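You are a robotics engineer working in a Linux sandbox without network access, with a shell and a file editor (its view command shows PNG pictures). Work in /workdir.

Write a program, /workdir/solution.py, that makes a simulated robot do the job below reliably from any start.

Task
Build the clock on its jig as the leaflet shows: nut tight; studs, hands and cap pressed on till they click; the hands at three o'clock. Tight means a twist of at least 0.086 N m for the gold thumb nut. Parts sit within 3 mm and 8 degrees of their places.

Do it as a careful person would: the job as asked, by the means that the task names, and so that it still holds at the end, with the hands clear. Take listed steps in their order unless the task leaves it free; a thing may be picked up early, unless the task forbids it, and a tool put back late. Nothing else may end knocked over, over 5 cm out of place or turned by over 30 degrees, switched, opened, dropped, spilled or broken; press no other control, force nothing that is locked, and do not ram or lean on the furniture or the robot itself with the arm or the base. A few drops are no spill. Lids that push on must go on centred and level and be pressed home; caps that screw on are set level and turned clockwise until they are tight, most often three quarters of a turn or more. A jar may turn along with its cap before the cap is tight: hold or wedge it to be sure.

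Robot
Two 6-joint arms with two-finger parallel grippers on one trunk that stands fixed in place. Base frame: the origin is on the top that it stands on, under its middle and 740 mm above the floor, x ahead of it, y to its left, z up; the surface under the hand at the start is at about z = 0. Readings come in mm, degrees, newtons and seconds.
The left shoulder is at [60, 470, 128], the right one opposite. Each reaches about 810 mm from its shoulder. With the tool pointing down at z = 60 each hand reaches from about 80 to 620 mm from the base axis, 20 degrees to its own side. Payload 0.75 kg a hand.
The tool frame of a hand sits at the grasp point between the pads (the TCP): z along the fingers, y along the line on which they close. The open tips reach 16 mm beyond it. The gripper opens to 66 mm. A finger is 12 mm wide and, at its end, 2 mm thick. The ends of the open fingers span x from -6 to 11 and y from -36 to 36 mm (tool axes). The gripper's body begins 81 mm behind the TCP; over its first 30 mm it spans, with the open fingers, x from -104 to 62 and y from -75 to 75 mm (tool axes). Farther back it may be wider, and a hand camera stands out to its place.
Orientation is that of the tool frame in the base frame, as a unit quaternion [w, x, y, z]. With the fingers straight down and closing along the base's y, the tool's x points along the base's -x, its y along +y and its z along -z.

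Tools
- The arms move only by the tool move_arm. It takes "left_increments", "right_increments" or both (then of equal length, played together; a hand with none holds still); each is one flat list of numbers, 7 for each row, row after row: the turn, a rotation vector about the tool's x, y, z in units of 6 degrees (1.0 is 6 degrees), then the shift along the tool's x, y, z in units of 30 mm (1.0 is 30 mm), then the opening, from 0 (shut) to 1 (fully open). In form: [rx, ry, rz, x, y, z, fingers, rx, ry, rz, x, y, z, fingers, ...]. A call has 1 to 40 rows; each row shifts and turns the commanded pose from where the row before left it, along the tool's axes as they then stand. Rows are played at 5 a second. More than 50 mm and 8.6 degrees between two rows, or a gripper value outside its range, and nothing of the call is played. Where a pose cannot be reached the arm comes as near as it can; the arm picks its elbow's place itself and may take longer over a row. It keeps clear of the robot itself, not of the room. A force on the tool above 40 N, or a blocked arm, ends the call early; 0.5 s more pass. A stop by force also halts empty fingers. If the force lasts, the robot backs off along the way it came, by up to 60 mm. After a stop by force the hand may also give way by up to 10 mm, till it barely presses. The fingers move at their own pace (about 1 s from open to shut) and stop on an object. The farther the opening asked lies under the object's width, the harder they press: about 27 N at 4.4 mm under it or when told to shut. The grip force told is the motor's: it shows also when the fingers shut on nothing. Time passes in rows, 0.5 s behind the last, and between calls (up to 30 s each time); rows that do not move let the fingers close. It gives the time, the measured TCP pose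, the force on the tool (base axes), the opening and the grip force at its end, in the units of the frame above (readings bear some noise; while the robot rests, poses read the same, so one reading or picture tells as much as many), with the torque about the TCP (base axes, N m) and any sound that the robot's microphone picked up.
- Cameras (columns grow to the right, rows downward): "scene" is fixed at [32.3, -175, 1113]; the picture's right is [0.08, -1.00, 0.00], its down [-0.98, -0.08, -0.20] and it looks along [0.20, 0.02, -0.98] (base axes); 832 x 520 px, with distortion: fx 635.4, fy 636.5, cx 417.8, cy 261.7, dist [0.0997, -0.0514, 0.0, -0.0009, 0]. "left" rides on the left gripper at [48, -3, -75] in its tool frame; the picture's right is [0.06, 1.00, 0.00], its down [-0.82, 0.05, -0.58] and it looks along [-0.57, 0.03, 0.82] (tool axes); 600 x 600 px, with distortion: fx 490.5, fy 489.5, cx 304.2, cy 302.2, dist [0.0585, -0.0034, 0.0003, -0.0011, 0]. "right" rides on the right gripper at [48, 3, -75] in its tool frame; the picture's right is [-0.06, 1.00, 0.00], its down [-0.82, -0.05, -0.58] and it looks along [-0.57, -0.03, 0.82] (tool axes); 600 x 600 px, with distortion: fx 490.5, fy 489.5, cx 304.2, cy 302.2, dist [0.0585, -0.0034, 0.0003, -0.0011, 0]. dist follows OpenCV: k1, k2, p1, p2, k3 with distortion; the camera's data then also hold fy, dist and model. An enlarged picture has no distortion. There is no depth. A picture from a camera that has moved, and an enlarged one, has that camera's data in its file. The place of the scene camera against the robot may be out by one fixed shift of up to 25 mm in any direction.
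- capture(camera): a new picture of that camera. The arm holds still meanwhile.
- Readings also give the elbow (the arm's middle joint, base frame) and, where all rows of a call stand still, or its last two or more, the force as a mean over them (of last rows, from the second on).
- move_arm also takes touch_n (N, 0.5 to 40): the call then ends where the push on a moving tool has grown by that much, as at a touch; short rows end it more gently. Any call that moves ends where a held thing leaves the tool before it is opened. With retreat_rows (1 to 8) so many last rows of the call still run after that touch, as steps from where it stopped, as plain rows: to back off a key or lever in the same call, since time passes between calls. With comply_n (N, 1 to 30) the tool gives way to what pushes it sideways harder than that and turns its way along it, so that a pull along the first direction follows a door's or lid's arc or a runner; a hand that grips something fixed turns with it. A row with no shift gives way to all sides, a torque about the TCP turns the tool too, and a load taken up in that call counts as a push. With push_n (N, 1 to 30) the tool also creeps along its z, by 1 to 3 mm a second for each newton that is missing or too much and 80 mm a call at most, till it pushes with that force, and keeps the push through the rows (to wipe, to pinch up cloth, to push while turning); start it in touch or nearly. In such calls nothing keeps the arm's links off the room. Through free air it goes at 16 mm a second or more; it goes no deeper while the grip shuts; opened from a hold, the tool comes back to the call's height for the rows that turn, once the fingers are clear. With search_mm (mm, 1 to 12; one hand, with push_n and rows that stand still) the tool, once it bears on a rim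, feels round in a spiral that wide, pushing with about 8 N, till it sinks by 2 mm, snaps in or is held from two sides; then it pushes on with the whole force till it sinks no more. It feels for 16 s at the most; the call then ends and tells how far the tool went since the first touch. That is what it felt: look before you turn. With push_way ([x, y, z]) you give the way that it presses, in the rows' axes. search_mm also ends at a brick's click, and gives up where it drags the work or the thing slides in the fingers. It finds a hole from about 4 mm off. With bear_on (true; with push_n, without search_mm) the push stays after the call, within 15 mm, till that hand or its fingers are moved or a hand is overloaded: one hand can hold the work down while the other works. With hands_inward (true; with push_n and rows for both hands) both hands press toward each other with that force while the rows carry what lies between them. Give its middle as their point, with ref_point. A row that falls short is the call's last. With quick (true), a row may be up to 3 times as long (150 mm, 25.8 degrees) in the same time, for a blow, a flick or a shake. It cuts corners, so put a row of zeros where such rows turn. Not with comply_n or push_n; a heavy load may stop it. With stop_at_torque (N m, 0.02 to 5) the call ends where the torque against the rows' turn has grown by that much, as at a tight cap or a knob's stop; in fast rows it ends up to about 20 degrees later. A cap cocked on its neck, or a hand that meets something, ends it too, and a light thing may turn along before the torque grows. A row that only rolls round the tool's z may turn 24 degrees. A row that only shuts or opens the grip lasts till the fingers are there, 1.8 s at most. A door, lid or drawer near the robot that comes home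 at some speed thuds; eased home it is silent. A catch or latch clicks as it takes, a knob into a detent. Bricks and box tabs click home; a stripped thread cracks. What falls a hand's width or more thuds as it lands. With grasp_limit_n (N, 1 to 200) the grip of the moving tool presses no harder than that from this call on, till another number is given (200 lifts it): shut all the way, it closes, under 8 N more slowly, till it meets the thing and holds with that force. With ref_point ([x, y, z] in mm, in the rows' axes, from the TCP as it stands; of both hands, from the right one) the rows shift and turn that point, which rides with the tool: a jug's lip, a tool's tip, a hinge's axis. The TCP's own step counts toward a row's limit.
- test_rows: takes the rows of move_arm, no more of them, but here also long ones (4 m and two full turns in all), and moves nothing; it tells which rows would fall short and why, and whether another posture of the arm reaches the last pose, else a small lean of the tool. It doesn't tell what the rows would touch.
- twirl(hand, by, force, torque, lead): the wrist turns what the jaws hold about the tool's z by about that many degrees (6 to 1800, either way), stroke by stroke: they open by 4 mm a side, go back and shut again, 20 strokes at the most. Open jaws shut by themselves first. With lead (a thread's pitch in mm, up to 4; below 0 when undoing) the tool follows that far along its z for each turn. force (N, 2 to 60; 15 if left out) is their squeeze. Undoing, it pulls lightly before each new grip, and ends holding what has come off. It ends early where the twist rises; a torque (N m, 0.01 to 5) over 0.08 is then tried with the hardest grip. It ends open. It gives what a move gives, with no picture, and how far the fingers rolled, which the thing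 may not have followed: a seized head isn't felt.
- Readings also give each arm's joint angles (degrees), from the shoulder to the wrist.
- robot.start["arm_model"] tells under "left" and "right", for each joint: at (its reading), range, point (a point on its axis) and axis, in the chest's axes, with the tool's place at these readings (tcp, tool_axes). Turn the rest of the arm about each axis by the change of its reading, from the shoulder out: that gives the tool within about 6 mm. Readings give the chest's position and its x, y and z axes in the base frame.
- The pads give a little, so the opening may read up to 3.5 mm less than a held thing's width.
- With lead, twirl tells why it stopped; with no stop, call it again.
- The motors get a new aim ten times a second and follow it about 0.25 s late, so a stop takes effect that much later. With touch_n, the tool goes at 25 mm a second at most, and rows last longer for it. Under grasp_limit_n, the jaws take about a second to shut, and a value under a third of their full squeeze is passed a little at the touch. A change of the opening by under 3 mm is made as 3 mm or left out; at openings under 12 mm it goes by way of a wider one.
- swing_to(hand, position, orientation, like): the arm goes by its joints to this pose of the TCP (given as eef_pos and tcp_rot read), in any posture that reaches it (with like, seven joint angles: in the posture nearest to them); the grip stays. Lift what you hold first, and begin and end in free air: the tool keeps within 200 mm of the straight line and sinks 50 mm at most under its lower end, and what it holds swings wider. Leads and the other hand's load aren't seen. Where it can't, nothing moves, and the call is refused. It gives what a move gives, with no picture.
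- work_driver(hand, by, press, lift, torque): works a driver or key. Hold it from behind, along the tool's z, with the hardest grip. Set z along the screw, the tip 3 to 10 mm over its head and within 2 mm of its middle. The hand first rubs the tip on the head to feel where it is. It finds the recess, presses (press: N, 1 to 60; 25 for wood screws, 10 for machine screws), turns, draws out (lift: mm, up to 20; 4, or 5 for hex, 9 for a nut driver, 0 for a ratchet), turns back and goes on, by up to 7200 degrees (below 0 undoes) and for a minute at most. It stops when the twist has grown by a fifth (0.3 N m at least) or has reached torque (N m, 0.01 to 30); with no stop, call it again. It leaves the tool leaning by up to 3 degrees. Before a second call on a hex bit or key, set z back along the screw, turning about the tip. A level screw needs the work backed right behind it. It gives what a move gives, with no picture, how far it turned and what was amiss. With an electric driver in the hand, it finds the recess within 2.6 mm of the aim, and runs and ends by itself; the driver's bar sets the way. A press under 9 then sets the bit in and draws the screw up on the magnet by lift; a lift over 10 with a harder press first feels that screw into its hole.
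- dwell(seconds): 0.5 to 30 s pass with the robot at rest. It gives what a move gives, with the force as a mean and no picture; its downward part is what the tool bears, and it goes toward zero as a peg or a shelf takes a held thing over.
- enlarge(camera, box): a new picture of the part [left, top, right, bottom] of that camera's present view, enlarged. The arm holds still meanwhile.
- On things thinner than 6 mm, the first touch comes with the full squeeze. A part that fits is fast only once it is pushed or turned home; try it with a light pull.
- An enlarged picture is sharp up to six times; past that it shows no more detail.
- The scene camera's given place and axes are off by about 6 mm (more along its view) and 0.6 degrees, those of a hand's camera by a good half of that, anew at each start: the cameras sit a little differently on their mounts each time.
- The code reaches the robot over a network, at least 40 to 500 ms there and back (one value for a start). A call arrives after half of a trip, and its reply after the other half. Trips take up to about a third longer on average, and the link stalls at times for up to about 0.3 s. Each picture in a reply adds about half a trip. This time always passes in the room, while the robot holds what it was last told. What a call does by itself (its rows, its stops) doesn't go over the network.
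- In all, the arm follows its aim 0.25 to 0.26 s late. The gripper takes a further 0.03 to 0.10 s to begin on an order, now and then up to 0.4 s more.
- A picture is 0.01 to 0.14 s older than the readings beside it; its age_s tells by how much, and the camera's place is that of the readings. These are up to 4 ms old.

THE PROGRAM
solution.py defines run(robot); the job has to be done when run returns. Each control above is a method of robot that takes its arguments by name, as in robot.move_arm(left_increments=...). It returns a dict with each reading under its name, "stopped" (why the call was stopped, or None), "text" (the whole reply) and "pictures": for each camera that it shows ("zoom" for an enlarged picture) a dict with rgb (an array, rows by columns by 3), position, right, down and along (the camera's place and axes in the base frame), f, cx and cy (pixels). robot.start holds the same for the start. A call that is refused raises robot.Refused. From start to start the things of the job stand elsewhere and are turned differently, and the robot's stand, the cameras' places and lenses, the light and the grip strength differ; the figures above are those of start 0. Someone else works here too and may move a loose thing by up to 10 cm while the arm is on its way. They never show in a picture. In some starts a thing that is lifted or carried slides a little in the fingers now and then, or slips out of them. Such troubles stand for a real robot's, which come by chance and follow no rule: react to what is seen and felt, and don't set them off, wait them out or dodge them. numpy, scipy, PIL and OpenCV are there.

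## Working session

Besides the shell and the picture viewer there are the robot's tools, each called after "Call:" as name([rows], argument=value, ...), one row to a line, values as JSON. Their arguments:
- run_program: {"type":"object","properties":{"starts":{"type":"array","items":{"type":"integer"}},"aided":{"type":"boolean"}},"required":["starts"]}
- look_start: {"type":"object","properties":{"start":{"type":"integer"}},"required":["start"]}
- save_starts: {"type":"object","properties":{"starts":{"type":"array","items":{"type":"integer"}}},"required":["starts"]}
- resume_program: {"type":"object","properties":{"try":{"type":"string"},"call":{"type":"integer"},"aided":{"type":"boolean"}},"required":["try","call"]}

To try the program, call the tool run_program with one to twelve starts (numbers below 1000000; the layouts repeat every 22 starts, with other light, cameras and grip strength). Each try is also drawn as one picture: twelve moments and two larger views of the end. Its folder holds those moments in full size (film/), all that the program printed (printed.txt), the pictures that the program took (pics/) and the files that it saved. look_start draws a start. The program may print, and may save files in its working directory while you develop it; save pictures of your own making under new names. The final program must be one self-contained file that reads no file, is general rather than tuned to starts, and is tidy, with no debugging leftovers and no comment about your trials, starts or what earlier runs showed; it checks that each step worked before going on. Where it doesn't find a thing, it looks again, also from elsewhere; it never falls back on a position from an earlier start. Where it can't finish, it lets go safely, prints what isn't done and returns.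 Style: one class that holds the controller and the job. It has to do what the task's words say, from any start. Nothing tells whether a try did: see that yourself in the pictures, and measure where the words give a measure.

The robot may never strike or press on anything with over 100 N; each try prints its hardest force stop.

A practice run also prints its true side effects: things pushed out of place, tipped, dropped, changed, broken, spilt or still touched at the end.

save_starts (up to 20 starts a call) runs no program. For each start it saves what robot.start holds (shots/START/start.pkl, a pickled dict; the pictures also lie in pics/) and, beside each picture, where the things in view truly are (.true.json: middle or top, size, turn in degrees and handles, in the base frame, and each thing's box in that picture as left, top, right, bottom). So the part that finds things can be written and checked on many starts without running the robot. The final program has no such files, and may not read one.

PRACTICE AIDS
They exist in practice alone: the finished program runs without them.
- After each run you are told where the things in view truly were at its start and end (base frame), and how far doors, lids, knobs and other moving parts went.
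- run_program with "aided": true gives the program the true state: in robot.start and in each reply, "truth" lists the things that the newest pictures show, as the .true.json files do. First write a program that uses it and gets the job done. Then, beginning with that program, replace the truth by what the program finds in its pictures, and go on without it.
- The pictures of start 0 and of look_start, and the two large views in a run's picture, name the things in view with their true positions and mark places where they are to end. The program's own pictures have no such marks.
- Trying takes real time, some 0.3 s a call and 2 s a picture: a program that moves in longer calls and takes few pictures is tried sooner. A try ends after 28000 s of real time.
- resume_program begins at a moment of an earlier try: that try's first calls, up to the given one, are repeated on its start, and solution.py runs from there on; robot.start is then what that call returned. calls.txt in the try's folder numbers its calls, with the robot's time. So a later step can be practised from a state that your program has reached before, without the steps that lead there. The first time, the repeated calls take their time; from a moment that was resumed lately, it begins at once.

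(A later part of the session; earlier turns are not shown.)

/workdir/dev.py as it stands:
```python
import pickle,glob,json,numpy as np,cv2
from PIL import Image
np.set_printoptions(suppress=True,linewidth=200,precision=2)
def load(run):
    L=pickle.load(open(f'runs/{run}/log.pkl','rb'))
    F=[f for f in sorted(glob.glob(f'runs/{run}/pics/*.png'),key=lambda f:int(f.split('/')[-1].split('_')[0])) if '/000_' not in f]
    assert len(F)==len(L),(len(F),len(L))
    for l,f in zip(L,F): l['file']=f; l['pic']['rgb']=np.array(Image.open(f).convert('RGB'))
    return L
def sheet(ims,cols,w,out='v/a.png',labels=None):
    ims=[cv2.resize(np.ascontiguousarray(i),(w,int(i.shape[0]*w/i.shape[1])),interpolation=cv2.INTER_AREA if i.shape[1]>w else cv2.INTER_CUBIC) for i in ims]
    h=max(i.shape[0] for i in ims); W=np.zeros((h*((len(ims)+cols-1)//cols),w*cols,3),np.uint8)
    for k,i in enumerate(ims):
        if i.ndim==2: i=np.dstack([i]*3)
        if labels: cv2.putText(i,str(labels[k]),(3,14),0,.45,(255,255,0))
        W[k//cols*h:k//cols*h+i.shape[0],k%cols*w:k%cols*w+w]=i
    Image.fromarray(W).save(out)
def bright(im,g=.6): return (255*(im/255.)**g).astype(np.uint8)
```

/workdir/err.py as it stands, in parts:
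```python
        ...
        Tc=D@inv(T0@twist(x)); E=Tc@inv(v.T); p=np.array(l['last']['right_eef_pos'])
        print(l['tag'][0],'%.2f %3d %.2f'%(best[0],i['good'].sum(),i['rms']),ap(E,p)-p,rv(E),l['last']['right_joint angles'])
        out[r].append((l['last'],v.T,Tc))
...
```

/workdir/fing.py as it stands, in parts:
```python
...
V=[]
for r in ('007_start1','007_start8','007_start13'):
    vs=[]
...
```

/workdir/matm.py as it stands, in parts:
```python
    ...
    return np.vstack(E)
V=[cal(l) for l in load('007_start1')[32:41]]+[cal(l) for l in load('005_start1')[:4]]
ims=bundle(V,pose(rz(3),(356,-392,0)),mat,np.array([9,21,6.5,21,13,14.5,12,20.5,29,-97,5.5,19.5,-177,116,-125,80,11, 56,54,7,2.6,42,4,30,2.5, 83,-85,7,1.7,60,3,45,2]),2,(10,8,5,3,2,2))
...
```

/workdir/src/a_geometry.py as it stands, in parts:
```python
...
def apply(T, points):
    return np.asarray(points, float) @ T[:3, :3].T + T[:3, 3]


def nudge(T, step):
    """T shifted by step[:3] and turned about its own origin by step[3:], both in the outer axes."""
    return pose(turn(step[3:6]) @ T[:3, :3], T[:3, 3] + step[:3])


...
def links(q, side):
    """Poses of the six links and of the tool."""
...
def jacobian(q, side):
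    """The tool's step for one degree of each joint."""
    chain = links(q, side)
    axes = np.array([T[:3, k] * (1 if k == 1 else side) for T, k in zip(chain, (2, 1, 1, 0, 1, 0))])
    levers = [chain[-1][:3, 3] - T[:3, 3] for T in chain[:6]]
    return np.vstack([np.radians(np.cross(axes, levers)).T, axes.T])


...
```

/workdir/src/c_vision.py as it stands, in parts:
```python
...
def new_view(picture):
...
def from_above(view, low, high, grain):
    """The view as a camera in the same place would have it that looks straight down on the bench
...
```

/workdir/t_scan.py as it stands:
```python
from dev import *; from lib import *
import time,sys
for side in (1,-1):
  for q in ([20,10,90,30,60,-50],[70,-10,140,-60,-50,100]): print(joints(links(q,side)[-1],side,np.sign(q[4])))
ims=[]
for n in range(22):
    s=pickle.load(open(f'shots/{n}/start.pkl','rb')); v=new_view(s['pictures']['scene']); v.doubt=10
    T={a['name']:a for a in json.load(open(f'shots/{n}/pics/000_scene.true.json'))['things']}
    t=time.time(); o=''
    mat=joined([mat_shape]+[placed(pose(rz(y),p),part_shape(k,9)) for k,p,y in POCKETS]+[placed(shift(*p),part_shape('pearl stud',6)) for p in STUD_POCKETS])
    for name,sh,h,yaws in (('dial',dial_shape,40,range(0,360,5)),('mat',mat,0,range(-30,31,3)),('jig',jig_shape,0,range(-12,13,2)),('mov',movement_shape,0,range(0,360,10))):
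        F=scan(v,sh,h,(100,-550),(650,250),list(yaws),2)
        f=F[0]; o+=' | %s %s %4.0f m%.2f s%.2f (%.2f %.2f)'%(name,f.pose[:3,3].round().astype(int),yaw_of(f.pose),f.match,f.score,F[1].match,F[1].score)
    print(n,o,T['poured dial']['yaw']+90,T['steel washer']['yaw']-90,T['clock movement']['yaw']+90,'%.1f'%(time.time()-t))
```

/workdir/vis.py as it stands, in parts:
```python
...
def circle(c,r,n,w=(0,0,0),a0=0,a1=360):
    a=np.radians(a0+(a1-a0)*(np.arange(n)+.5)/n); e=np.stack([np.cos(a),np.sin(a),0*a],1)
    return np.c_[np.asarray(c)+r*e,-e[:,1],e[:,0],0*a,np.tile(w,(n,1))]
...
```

View /workdir/v/a.png

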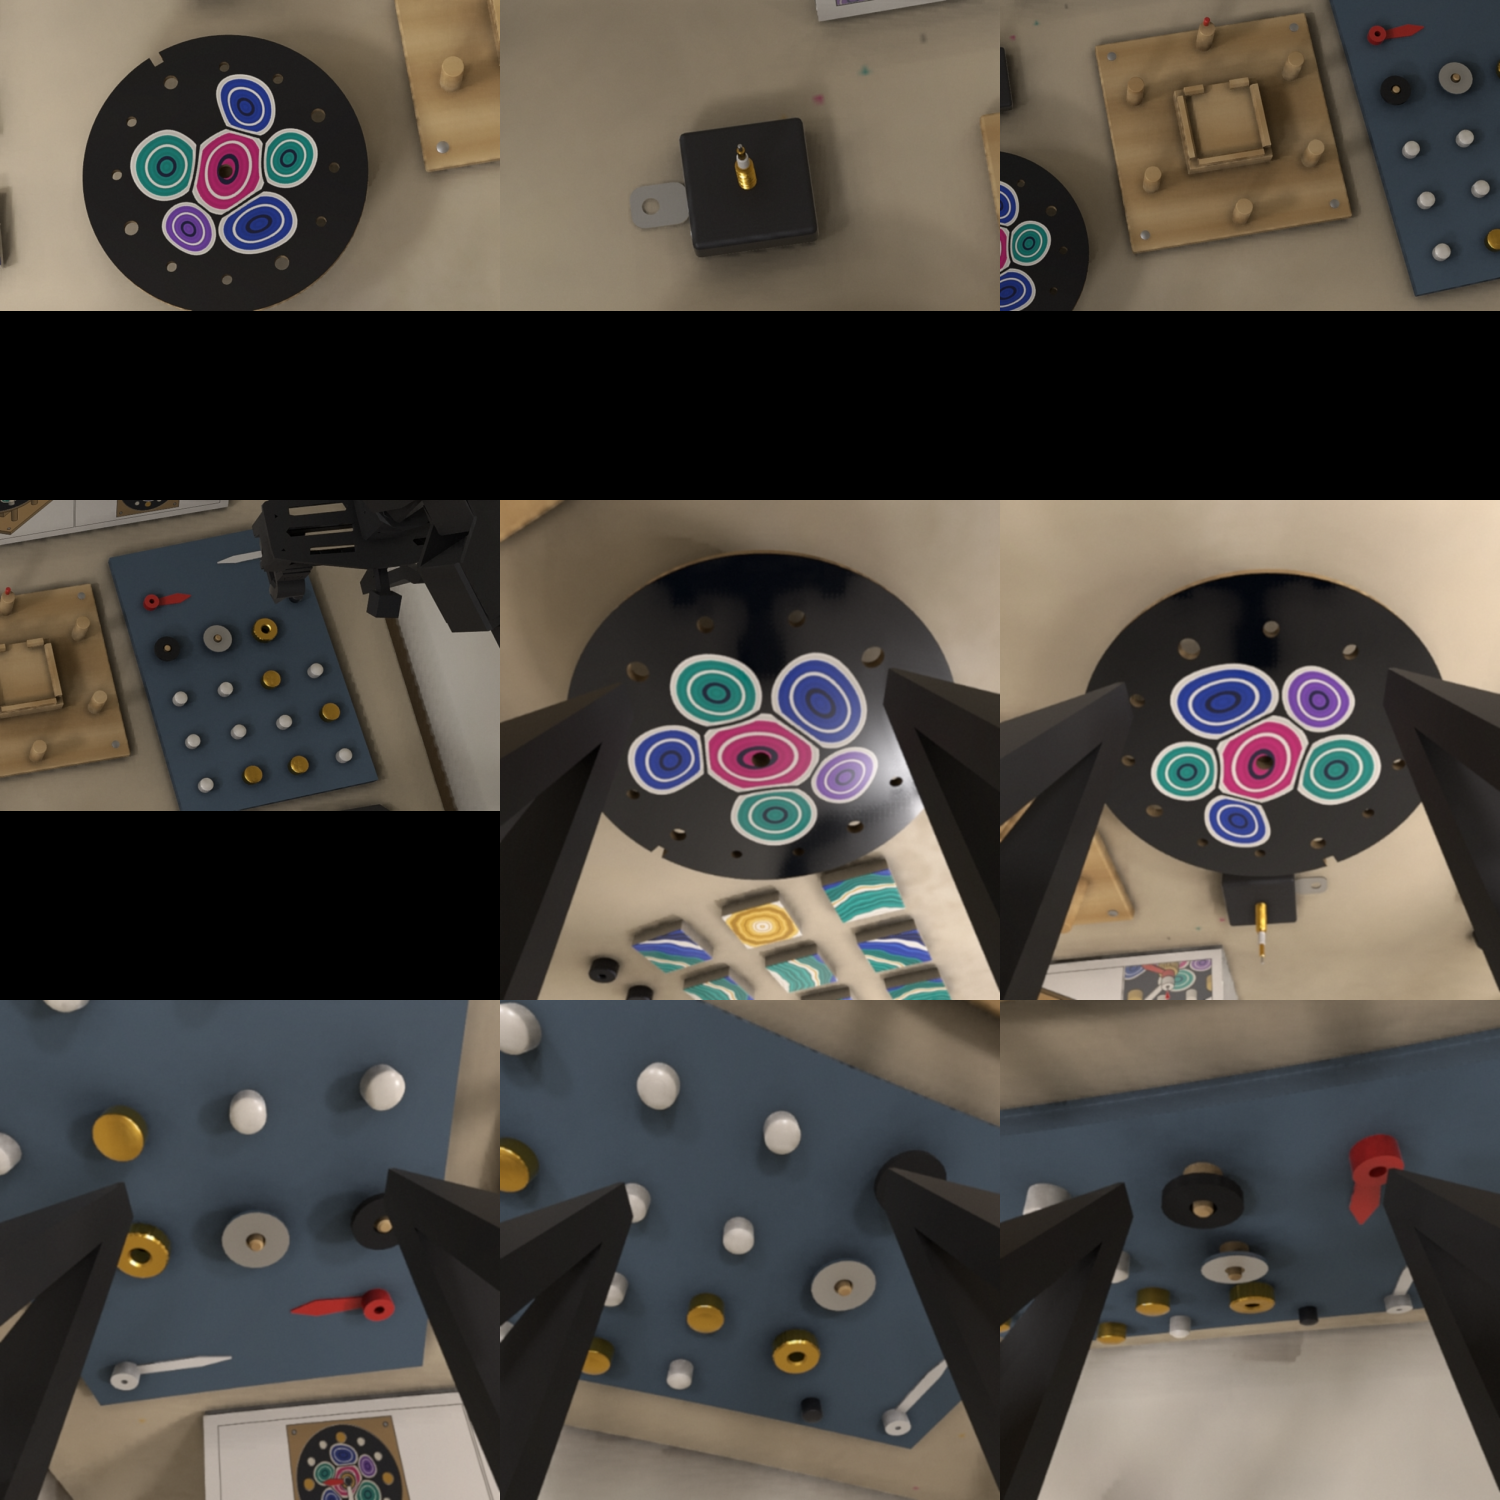

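```bash
cd /workdir && cat > err4.py <<'E'
from dev import *; from lib import *
from scipy.optimize import least_squares
out=pickle.load(open('err.pkl','rb'))
def q6(l): q=l['right_joint angles']; return np.array(q[:2]+q[3:])
def loadA(q): return jacobian(q,1)[2]/8
def loadB(q,side=1):
    ch=links(q,side)
    m=[(2,0.6,ch[2][:3,3]),(3,0.7,apply(ch[2],(170,0,0))),(6,0.8,apply(ch[6],(-8,0,-115)))]
    o=[]
    for j,(T,k) in enumerate(zip(ch,(2,1,1,0,1,0))):
        o.append(sum(mm*np.cross(T[:3,k],p-T[:3,3])[2] for n,mm,p in m if j<n))
    return np.array(o)/[1,600,400,70,70,70]
for r,bad in (('007_start1',[2]),('007_start8',[2]),('007_start13',[3,7])):
    D=[d for i,d in enumerate(out[r]) if i not in bad]
    for load_ in (loadA,loadB):
        G=[load_(q6(l)) for l,_,_ in D]
        def res(x,sig):
            o=[]
            for (l,Tr,Tc),g in zip(D,G):
                q=q6(l); T=links(q,1)[-1]
                Tt=nudge(np.eye(4),x[18:24])@links(q+x[:6]+x[6:12]*g,1)[-1]@nudge(np.eye(4),x[12:18])
                o.append(gap(Tc@inv(Tr)@T,Tt)/[.15,.15,.15,.04,.04,.04])
            return np.r_[np.ravel(o),x/sig]
        sig=np.repeat([2,1,4,3,5,1],[6,6,3,3,3,3])
        s=least_squares(res,np.zeros(24),args=(sig,),x_scale=sig); e=s.fun[:-24].reshape(-1,6)*[.15,.15,.15,.04,.04,.04]
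        print(r,load_.__name__,len(D),e.std(0),s.cost); print(s.x.reshape(4,6))
E
python3 err4.py; python3 t_scan.py | cut -c1-260 | sed 's/m0\.[0-9]* s[0-9.]* ([0-9. ]*)//g'
```

```text
007_start1 loadA 27 [0.15 0.12 0.1  0.01 0.02 0.02] 40.37668015053051
[[ 0.29 -0.1  -0.5   0.52 -1.07  0.95]
 [-0.   -0.04 -0.22 -0.16  0.8  -0.  ]
 [ 3.76  0.02 -5.28  0.26  0.25  2.14]
 [-1.95 -0.65 -1.12 -0.05  0.15 -0.59]]
007_start1 loadB 27 [0.15 0.12 0.1  0.01 0.02 0.02] 39.560924200287516
[[ 0.25  0.15 -0.54  0.52 -1.1   0.95]
 [ 0.   -0.02 -0.32 -0.23  0.36 -0.07]
 [ 3.74  0.04 -4.91  0.26  0.27  2.14]
 [-1.87  0.05  1.31  0.22  0.03 -0.55]]
007_start8 loadA 27 [0.26 0.24 0.5  0.08 0.05 0.09] 382.0037189705671
[[ 0.34  1.49 -0.18  0.84 -2.18  0.8 ]
 [-0.    0.19 -0.33 -0.71  1.02 -0.  ]
 [-2.41  1.06  1.35  0.21 -0.23  1.79]
 [-1.57 -1.6   9.98  0.86 -0.64 -0.45]]
007_start8 loadB 27 [0.27 0.24 0.5  0.09 0.06 0.09] 385.42755114182756
[[ 0.36  1.28  0.26  0.84 -2.14  0.81]
 [ 0.    0.16  0.33  0.09  0.36 -0.03]
 [-2.34  1.11  0.77  0.2  -0.23  1.82]
 [-1.43 -2.38  7.48  0.6  -0.59 -0.44]]
007_start13 loadA 26 [0.09 0.09 0.11 0.01 0.02 0.01] 24.962490678104174
[[-0.23  0.23 -0.37  0.26  0.27 -0.  ]
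 [-0.   -0.05 -0.2   0.01  0.26  0.  ]
 [ 6.95  4.78 -2.54 -0.16  0.08 -0.  ]
 [-0.62  2.11 -0.04  0.01 -0.21 -0.17]]
007_start13 loadB 26 [0.09 0.09 0.12 0.01 0.02 0.01] 25.309964120934982
[[-0.22  0.22 -0.13  0.27  0.33 -0.  ]
 [-0.    0.02  0.2   0.11  0.07 -0.03]
 [ 6.98  4.79 -2.88 -0.16  0.07 -0.  ]
 [-0.59  1.85 -1.19 -0.07 -0.19 -0.18]]
[ 20.  10.  90.  30.  60. -50.]
[ 70. -10. 140. -60. -50. 100.]
[ 20.  10.  90.  30.  60. -50.]
[ 70. -10. 140. -60. -50. 100.]
0  | dial [245 -20  32]   50  | mat [ 304 -392   -5]    8  | jig [ 281 -186   -1]    0  | mov [419 105  -4]   87  49.0 8.0 87.0 21.1
1  | dial [258  52  44]   23  | mat [ 320 -394   10]    3  | jig [ 340 -167   11]    0  | mov [421  35   1]   89  22.0 3.0 89.0 13.8
2  | dial [218 -55  50]   25  | mat [ 332 -404    8]    6  | jig [ 362 -176    5]   -0  | mov [540 106  -2]   76  25.0 6.0 75.0 13.9
3  | dial [175 -17  60]    6  | mat [ 288 -422   19]    6  | jig [ 273 -177   18]    1  | mov [396  89   1]   60  5.0 5.0 59.0 14.9
4  | dial [292   7  39]   45  | mat [ 327 -416    1]   -6  | jig [ 352 -167    4]    1  | mov [506 112  -1]  112  44.0 -7.0 112.0 18.9
5  | dial [211  -1  55]   35  | mat [ 359 -431   10]   -2  | jig [ 350 -184    7]    0  | mov [545  64   0]   64  35.0 -2.0 64.0 11.4
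6  | dial [197  34  58]    5  | mat [ 321 -388   14]   -6  | jig [ 300 -161   19]    0  | mov [450 113   2]   32  4.0 -6.0 121.0 12.9
7  | dial [303  33  35]    9  | mat [ 338 -393    1]    2  | jig [ 370 -178    3]    0  | mov [470  30  -2]   89  9.0 1.0 88.0 11.7
8  | dial [170  49  46]   18  | mat [ 302 -400    2]    2  | jig [ 277 -182    4]    0  | mov [385   3  -1] -109  18.0 2.0 71.0 21.2
9  | dial [241 -25  47]   31  | mat [ 390 -432   10]  -14  | jig [ 375 -190    9]   -0  | mov [483  17  -2]  110  31.0 -14.0 111.0 16.7
10  | dial [242  28  28]   25  | mat [ 307 -372   -7]   -1  | jig [ 299 -169   -4]    1  | mov [407  90  -4]   99  24.0 -2.0 97.0 13.2
11  | dial [186 -41  57]   15  | mat [ 306 -407   18]    9  | jig [ 335 -164   17]   -0  | mov [420  71   1]   57  15.0 9.0 57.0 18.5
12  | dial [260  63  47]   17  | mat [ 333 -440   11]   -0  | jig [ 316 -192   10]    0  | mov [496  60  -1]   72  16.0 0.0 72.0 15.3
13  | dial [197 -76  41]   54  | mat [ 382 -424    2]   -2  | jig [ 341 -200    8]   -0  | mov [490  61  -3]   79  54.0 -1.0 80.0 15.9
14  | dial [250  53  47]   10  | mat [ 310 -407    7]   -4  | jig [ 298 -194   10]   -0  | mov [422  32  -2]   82  10.0 -4.0 82.0 10.3
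15  | dial [250   7  43]   47  | mat [ 328 -423   12]    7  | jig [ 313 -207    5]   -0  | mov [484  87   0]   74  48.0 7.0 75.0 12.0
16  | dial [181   2  40]   39  | mat [ 328 -462    2]   -7  | jig [ 342 -207    5]    0  | mov [390  25  -1]  103  39.0 -7.0 103.0 13.6
17  | dial [232  56  48]   34  | mat [ 314 -401   12]    4  | jig [ 313 -193    9]   -0  | mov [438  58   0]   81  34.0 5.0 81.0 12.2
18  | dial [251  18  40]  -11  | mat [ 331 -415    4]   12  | jig [ 312 -183    8]   -0  | mov [446  97  -9]   91  -11.0 12.0 91.0 12.9
19  | dial [223  -5  45]   53  | mat [ 306 -424    3]  -14  | jig [ 300 -195    8]    0  | mov [493  80  -4]  118  52.0 -14.0 118.0 12.8
20  | dial [225  65  51]   -1  | mat [ 301 -424    9]    9  | jig [ 296 -173   12]    0  | mov [426  91   0]  109  -1.0 9.0 109.0 18.1
21  | dial [230   0  38]   11  | mat [ 314 -389    0]    1  | jig [ 337 -179    4]   -0  | mov [474 110  -4]  119  11.0 1.0 119.0 13.8
```

```bash
cd /workdir && python3 -c "
from dev import *; from lib import *
ims=[]
for n in (0,3,6,9,12,15,18,21,2):
    s=pickle.load(open(f'shots/{n}/start.pkl','rb')); v=new_view(s['pictures']['scene'])
    a=from_above(v,(-150,-700),(750,600),2).image.clip(0,255).astype(np.uint8).copy()
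    for x in range(-100,701,100):
        for y in range(-600,601,100): cv2.circle(a,((600-y)//2,(750-x)//2),2 if (x,y)!=(0,0) else 4,(255,0,0),-1)
    ims.append(a)
sheet(ims,3,650)
"
```

```text
(no output)
```

View /workdir/v/a.png

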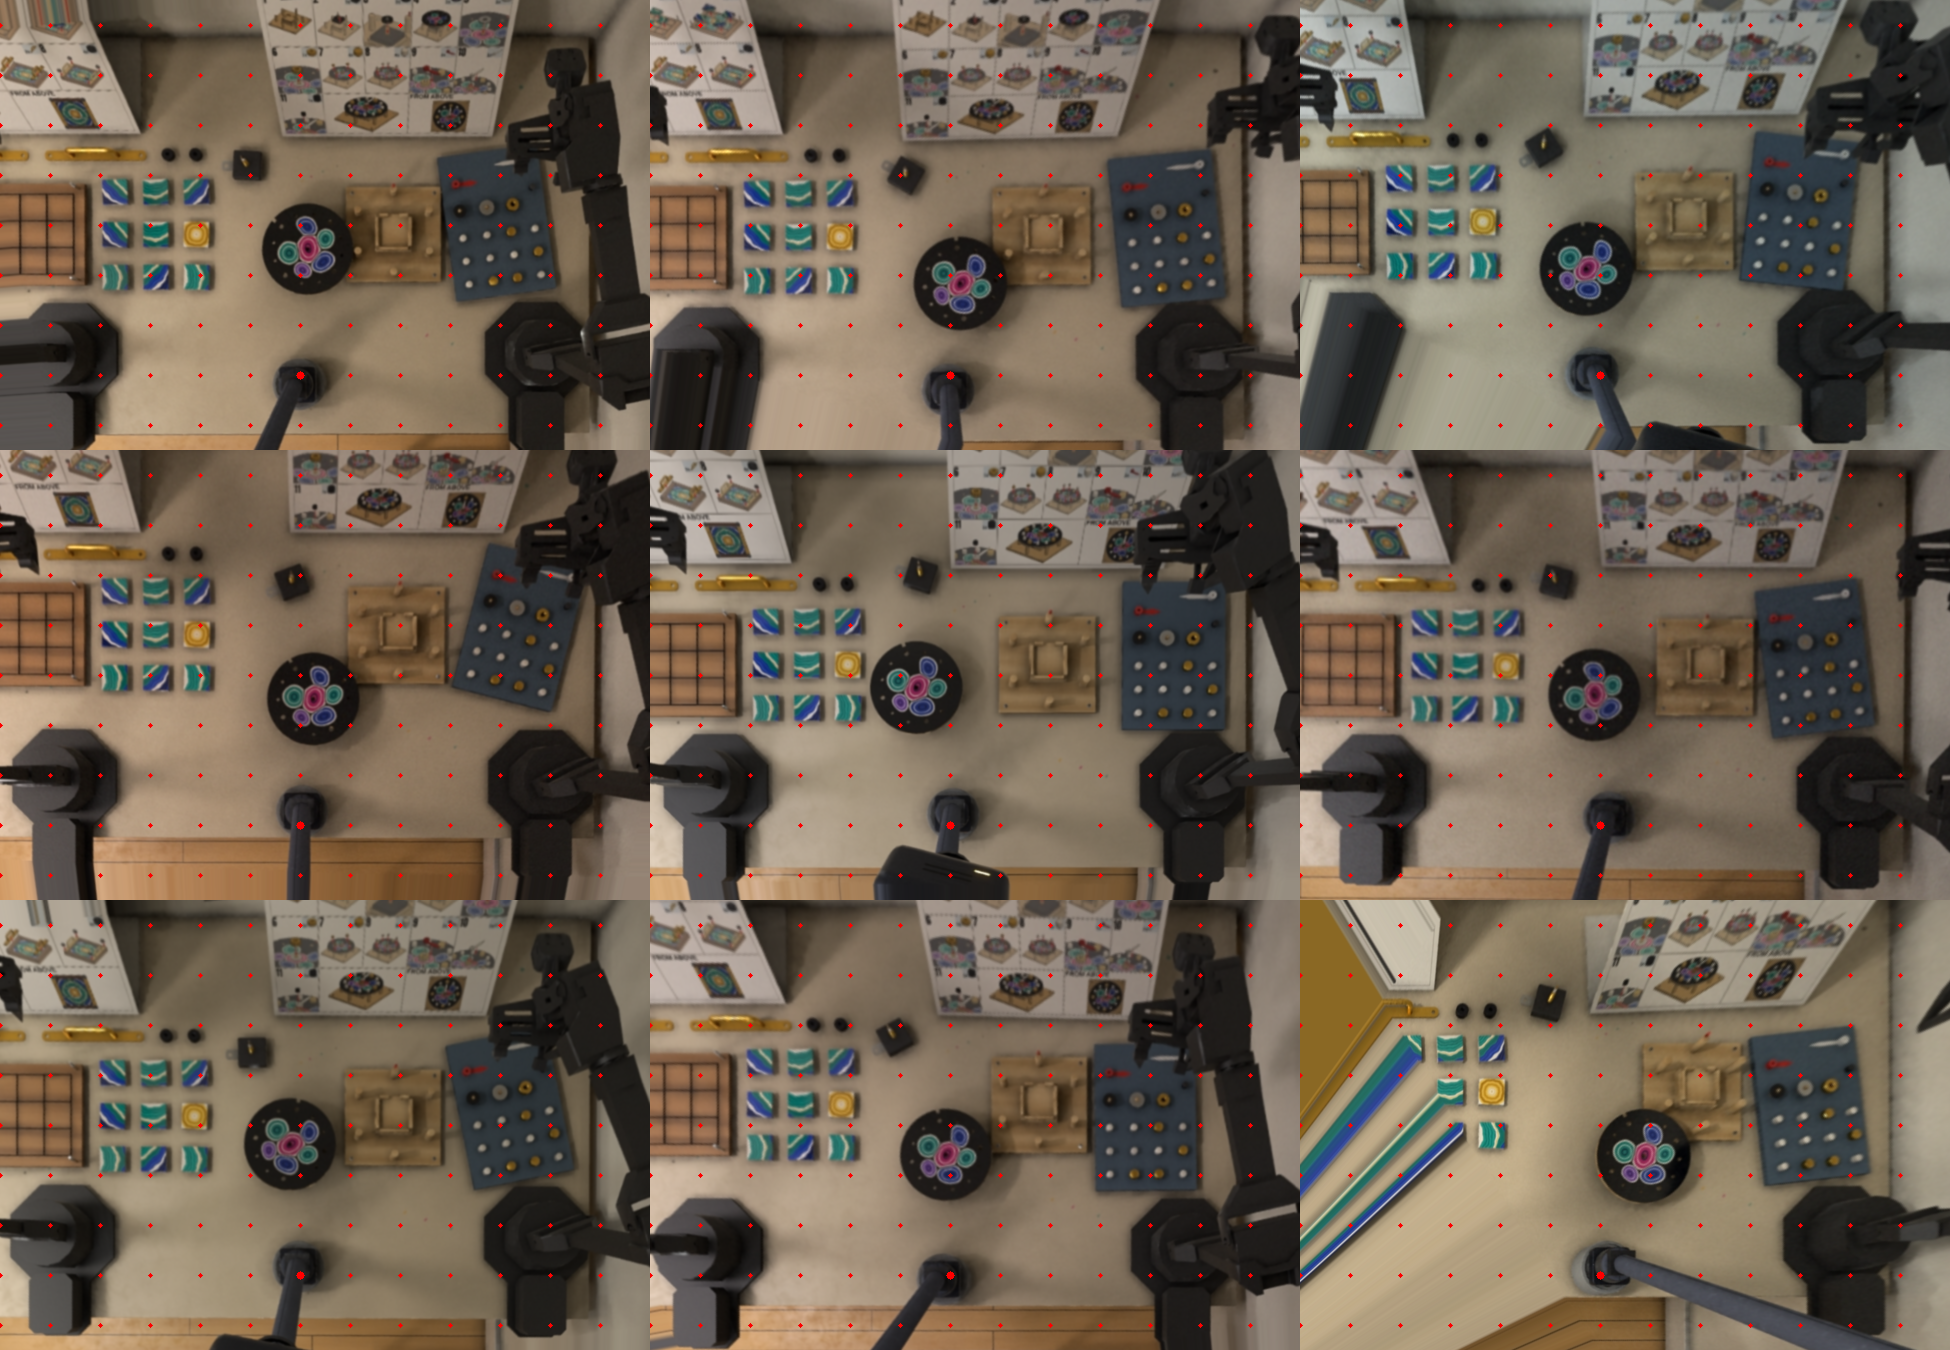

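```bash
cd /workdir && python3 - <<'E'
import json,glob
seen={}
for f in glob.glob('shots/*/pics/*.true.json'):
    for a in json.load(open(f))['things']: seen.setdefault(a['name'],a)
for a in seen.values(): print({k:v for k,v in a.items() if k!='box'})
E
head -12 runs/007_start1/calls.txt | cut -c1-200; python3 -c "
from dev import *
L=load('007_start1'); print(L[5]['last']['text']); print(L[5]['pic']); print(L[0]['pic'])"
```

```text
{'name': 'clock movement', 'centre': [424.0, 90.0, 30.0], 'size': [56.0, 82.0, 61.0], 'yaw': -31.0, 'tilt': 0, 'foot_top_z': [0.0, 61.0]}
{'name': 'poured dial', 'centre': [201.0, -24.0, 43.0], 'size': [176.0, 176.0, 6.0], 'yaw': -85.0, 'tilt': 0, 'foot_top_z': [40.0, 46.0]}
{'name': 'rubber washer', 'centre': [334.0, -353.0, 22.0], 'size': [26.0, 26.0, 4.0], 'yaw': 95.0, 'tilt': 0, 'foot_top_z': [20.0, 24.0]}
{'name': 'steel washer', 'centre': [339.0, -407.0, 21.0], 'size': [29.0, 29.0, 2.0], 'yaw': 95.0, 'tilt': 0, 'foot_top_z': [20.0, 22.0]}
{'name': 'gold thumb nut', 'centre': [344.0, -459.0, 16.0], 'size': [24.0, 24.0, 10.0], 'yaw': 95.0, 'tilt': 0, 'foot_top_z': [11.0, 21.0]}
{'name': 'gold stud', 'centre': [249.0, -505.0, 14.0], 'size': [18.0, 18.0, 17.0], 'yaw': 95.0, 'tilt': 0, 'foot_top_z': [6.0, 23.0]}
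{'name': 'pearl stud', 'centre': [190.0, -366.0, 14.0], 'size': [13.0, 13.0, 17.0], 'yaw': 95.0, 'tilt': 0, 'foot_top_z': [6.0, 23.0]}
1 0.1 s enlarge
2 0.2 s enlarge
3 0.3 s enlarge
4 0.5 s enlarge
5 2.5 s move_arm
6 5.3 s move_arm
7 5.4 s capture
8 6.6 s move_arm
9 6.7 s capture
10 8.0 s move_arm
11 8.1 s capture
12 9.9 s move_arm
time_s: 6.6
left_eef_pos: [394.8, 471.0, 202.5]
left_tcp_rot: [-0.008, 0.001, 1.0, 0.001]
left_contact_force: [1.6, -0.8, 1.9]
left_moment: [0.09, 0.11, 0.01]
left_gripper_width: 65.9
left_gripper_force: 0.1
left_joint angles: [-0.1, -3.8, 0.0, 99.3, -0.1, 85.4, -0.2]
left_elbow: [100.0, 470.1, 430.9]
right_eef_pos: [243.4, -25.7, 122.2]
right_tcp_rot: [-0.007, -0.574, 0.819, -0.011]
right_contact_force: [5.8, 15.8, 1.3]
right_moment: [-0.14, -0.04, 0.0]
right_gripper_width: 65.9
right_gripper_force: 0.1
right_joint angles: [67.8, 27.0, 0.0, 71.9, -0.6, 82.5, -2.2]
right_elbow: [131.1, -294.9, 368.0]
right joints allow a turn about the tool's z of: [170.0, -170.0]
chest position: [0.1, -0.2, 128.2]
chest axes: [[1.0, 0.0, 0.0], [0.0, 1.0, 0.0], [0.0, 0.0, 1.0]]
{'position': array([223.6, -67.1, 196.8]), 'right': array([-0.92,  0.4 , -0.01]), 'down': array([0.32, 0.76, 0.56]), 'along': array([ 0.23,  0.51, -0.83]), 'f': 490.5, 'cx': 304.2, 'cy': 302.2, 'fy': 489.5, 'dist': array([ 0.06, -0.  ,  0.  , -0.  ,  0.  ]), 'model': 'radial', 'age_s': 0.025, 'rgb': array([[[162, 127,  83],
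        [161, 126,  83],
        [160, 125,  82],
        ...,
        [172, 156, 137],
        [170, 156, 136],
        [172, 157, 136]],

       [[161, 126,  83],
        [161, 126,  83],
        [162, 127,  84],
        ...,
        [170, 154, 134],
        [170, 154, 135],
        [172, 156, 136]],

       [[160, 126,  82],
        [160, 125,  83],
        [162, 126,  83],
        ...,
        [170, 154, 135],
        [171, 155, 136],
        [171, 156, 136]],

       ...,

       [[ 23,  21,  17],
        [ 23,  21,  17],
        [ 23,  21,  17],
        ...,
        [218, 200, 177],
        [218, 199, 177],
        [219, 200, 177]],

       [[ 24,  21,  18],
        [ 24,  22,  18],
        [ 24,  21,  18],
        ...,
        [220, 200, 179],
        [219, 200, 178],
        [220, 200, 177]],

       [[ 23,  20,  16],
        [ 23,  21,  18],
        [ 24,  21,  17],
        ...,
        [219, 201, 178],
        [219, 201, 178],
        [220, 202, 178]]], shape=(600, 600, 3), dtype=uint8)}
{'position': array([   3.2,   11. , 1138.6]), 'right': array([-0.16, -0.99,  0.  ]), 'down': array([-0.94,  0.16, -0.29]), 'along': array([ 0.28, -0.05, -0.96]), 'f': 2997.7, 'cx': 594.5, 'cy': 70.6, 'age_s': 0.026, 'rgb': array([[[166, 152, 131],
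        [168, 154, 133],
        [169, 154, 132],
        ...,
        [165, 138,  93],
        [165, 138,  93],
        [165, 137,  94]],

       [[164, 151, 129],
        [166, 153, 131],
        [169, 154, 132],
        ...,
        [164, 137,  92],
        [164, 136,  92],
        [165, 136,  92]],

       [[165, 152, 129],
        [166, 153, 131],
        [168, 154, 133],
        ...,
        [164, 137,  93],
        [165, 137,  93],
        [166, 137,  93]],

       ...,

       [[189, 173, 149],
        [189, 175, 150],
        [190, 175, 150],
        ...,
        [153, 139, 116],
        [155, 142, 118],
        [154, 142, 119]],

       [[189, 174, 150],
        [189, 174, 150],
        [190, 174, 150],
        ...,
        [154, 140, 117],
        [155, 142, 118],
        [156, 143, 119]],

       [[187, 172, 149],
        [188, 172, 149],
        [188, 171, 148],
        ...,
        [154, 140, 118],
        [155, 141, 118],
        [156, 142, 119]]], shape=(518, 832, 3), dtype=uint8)}
```

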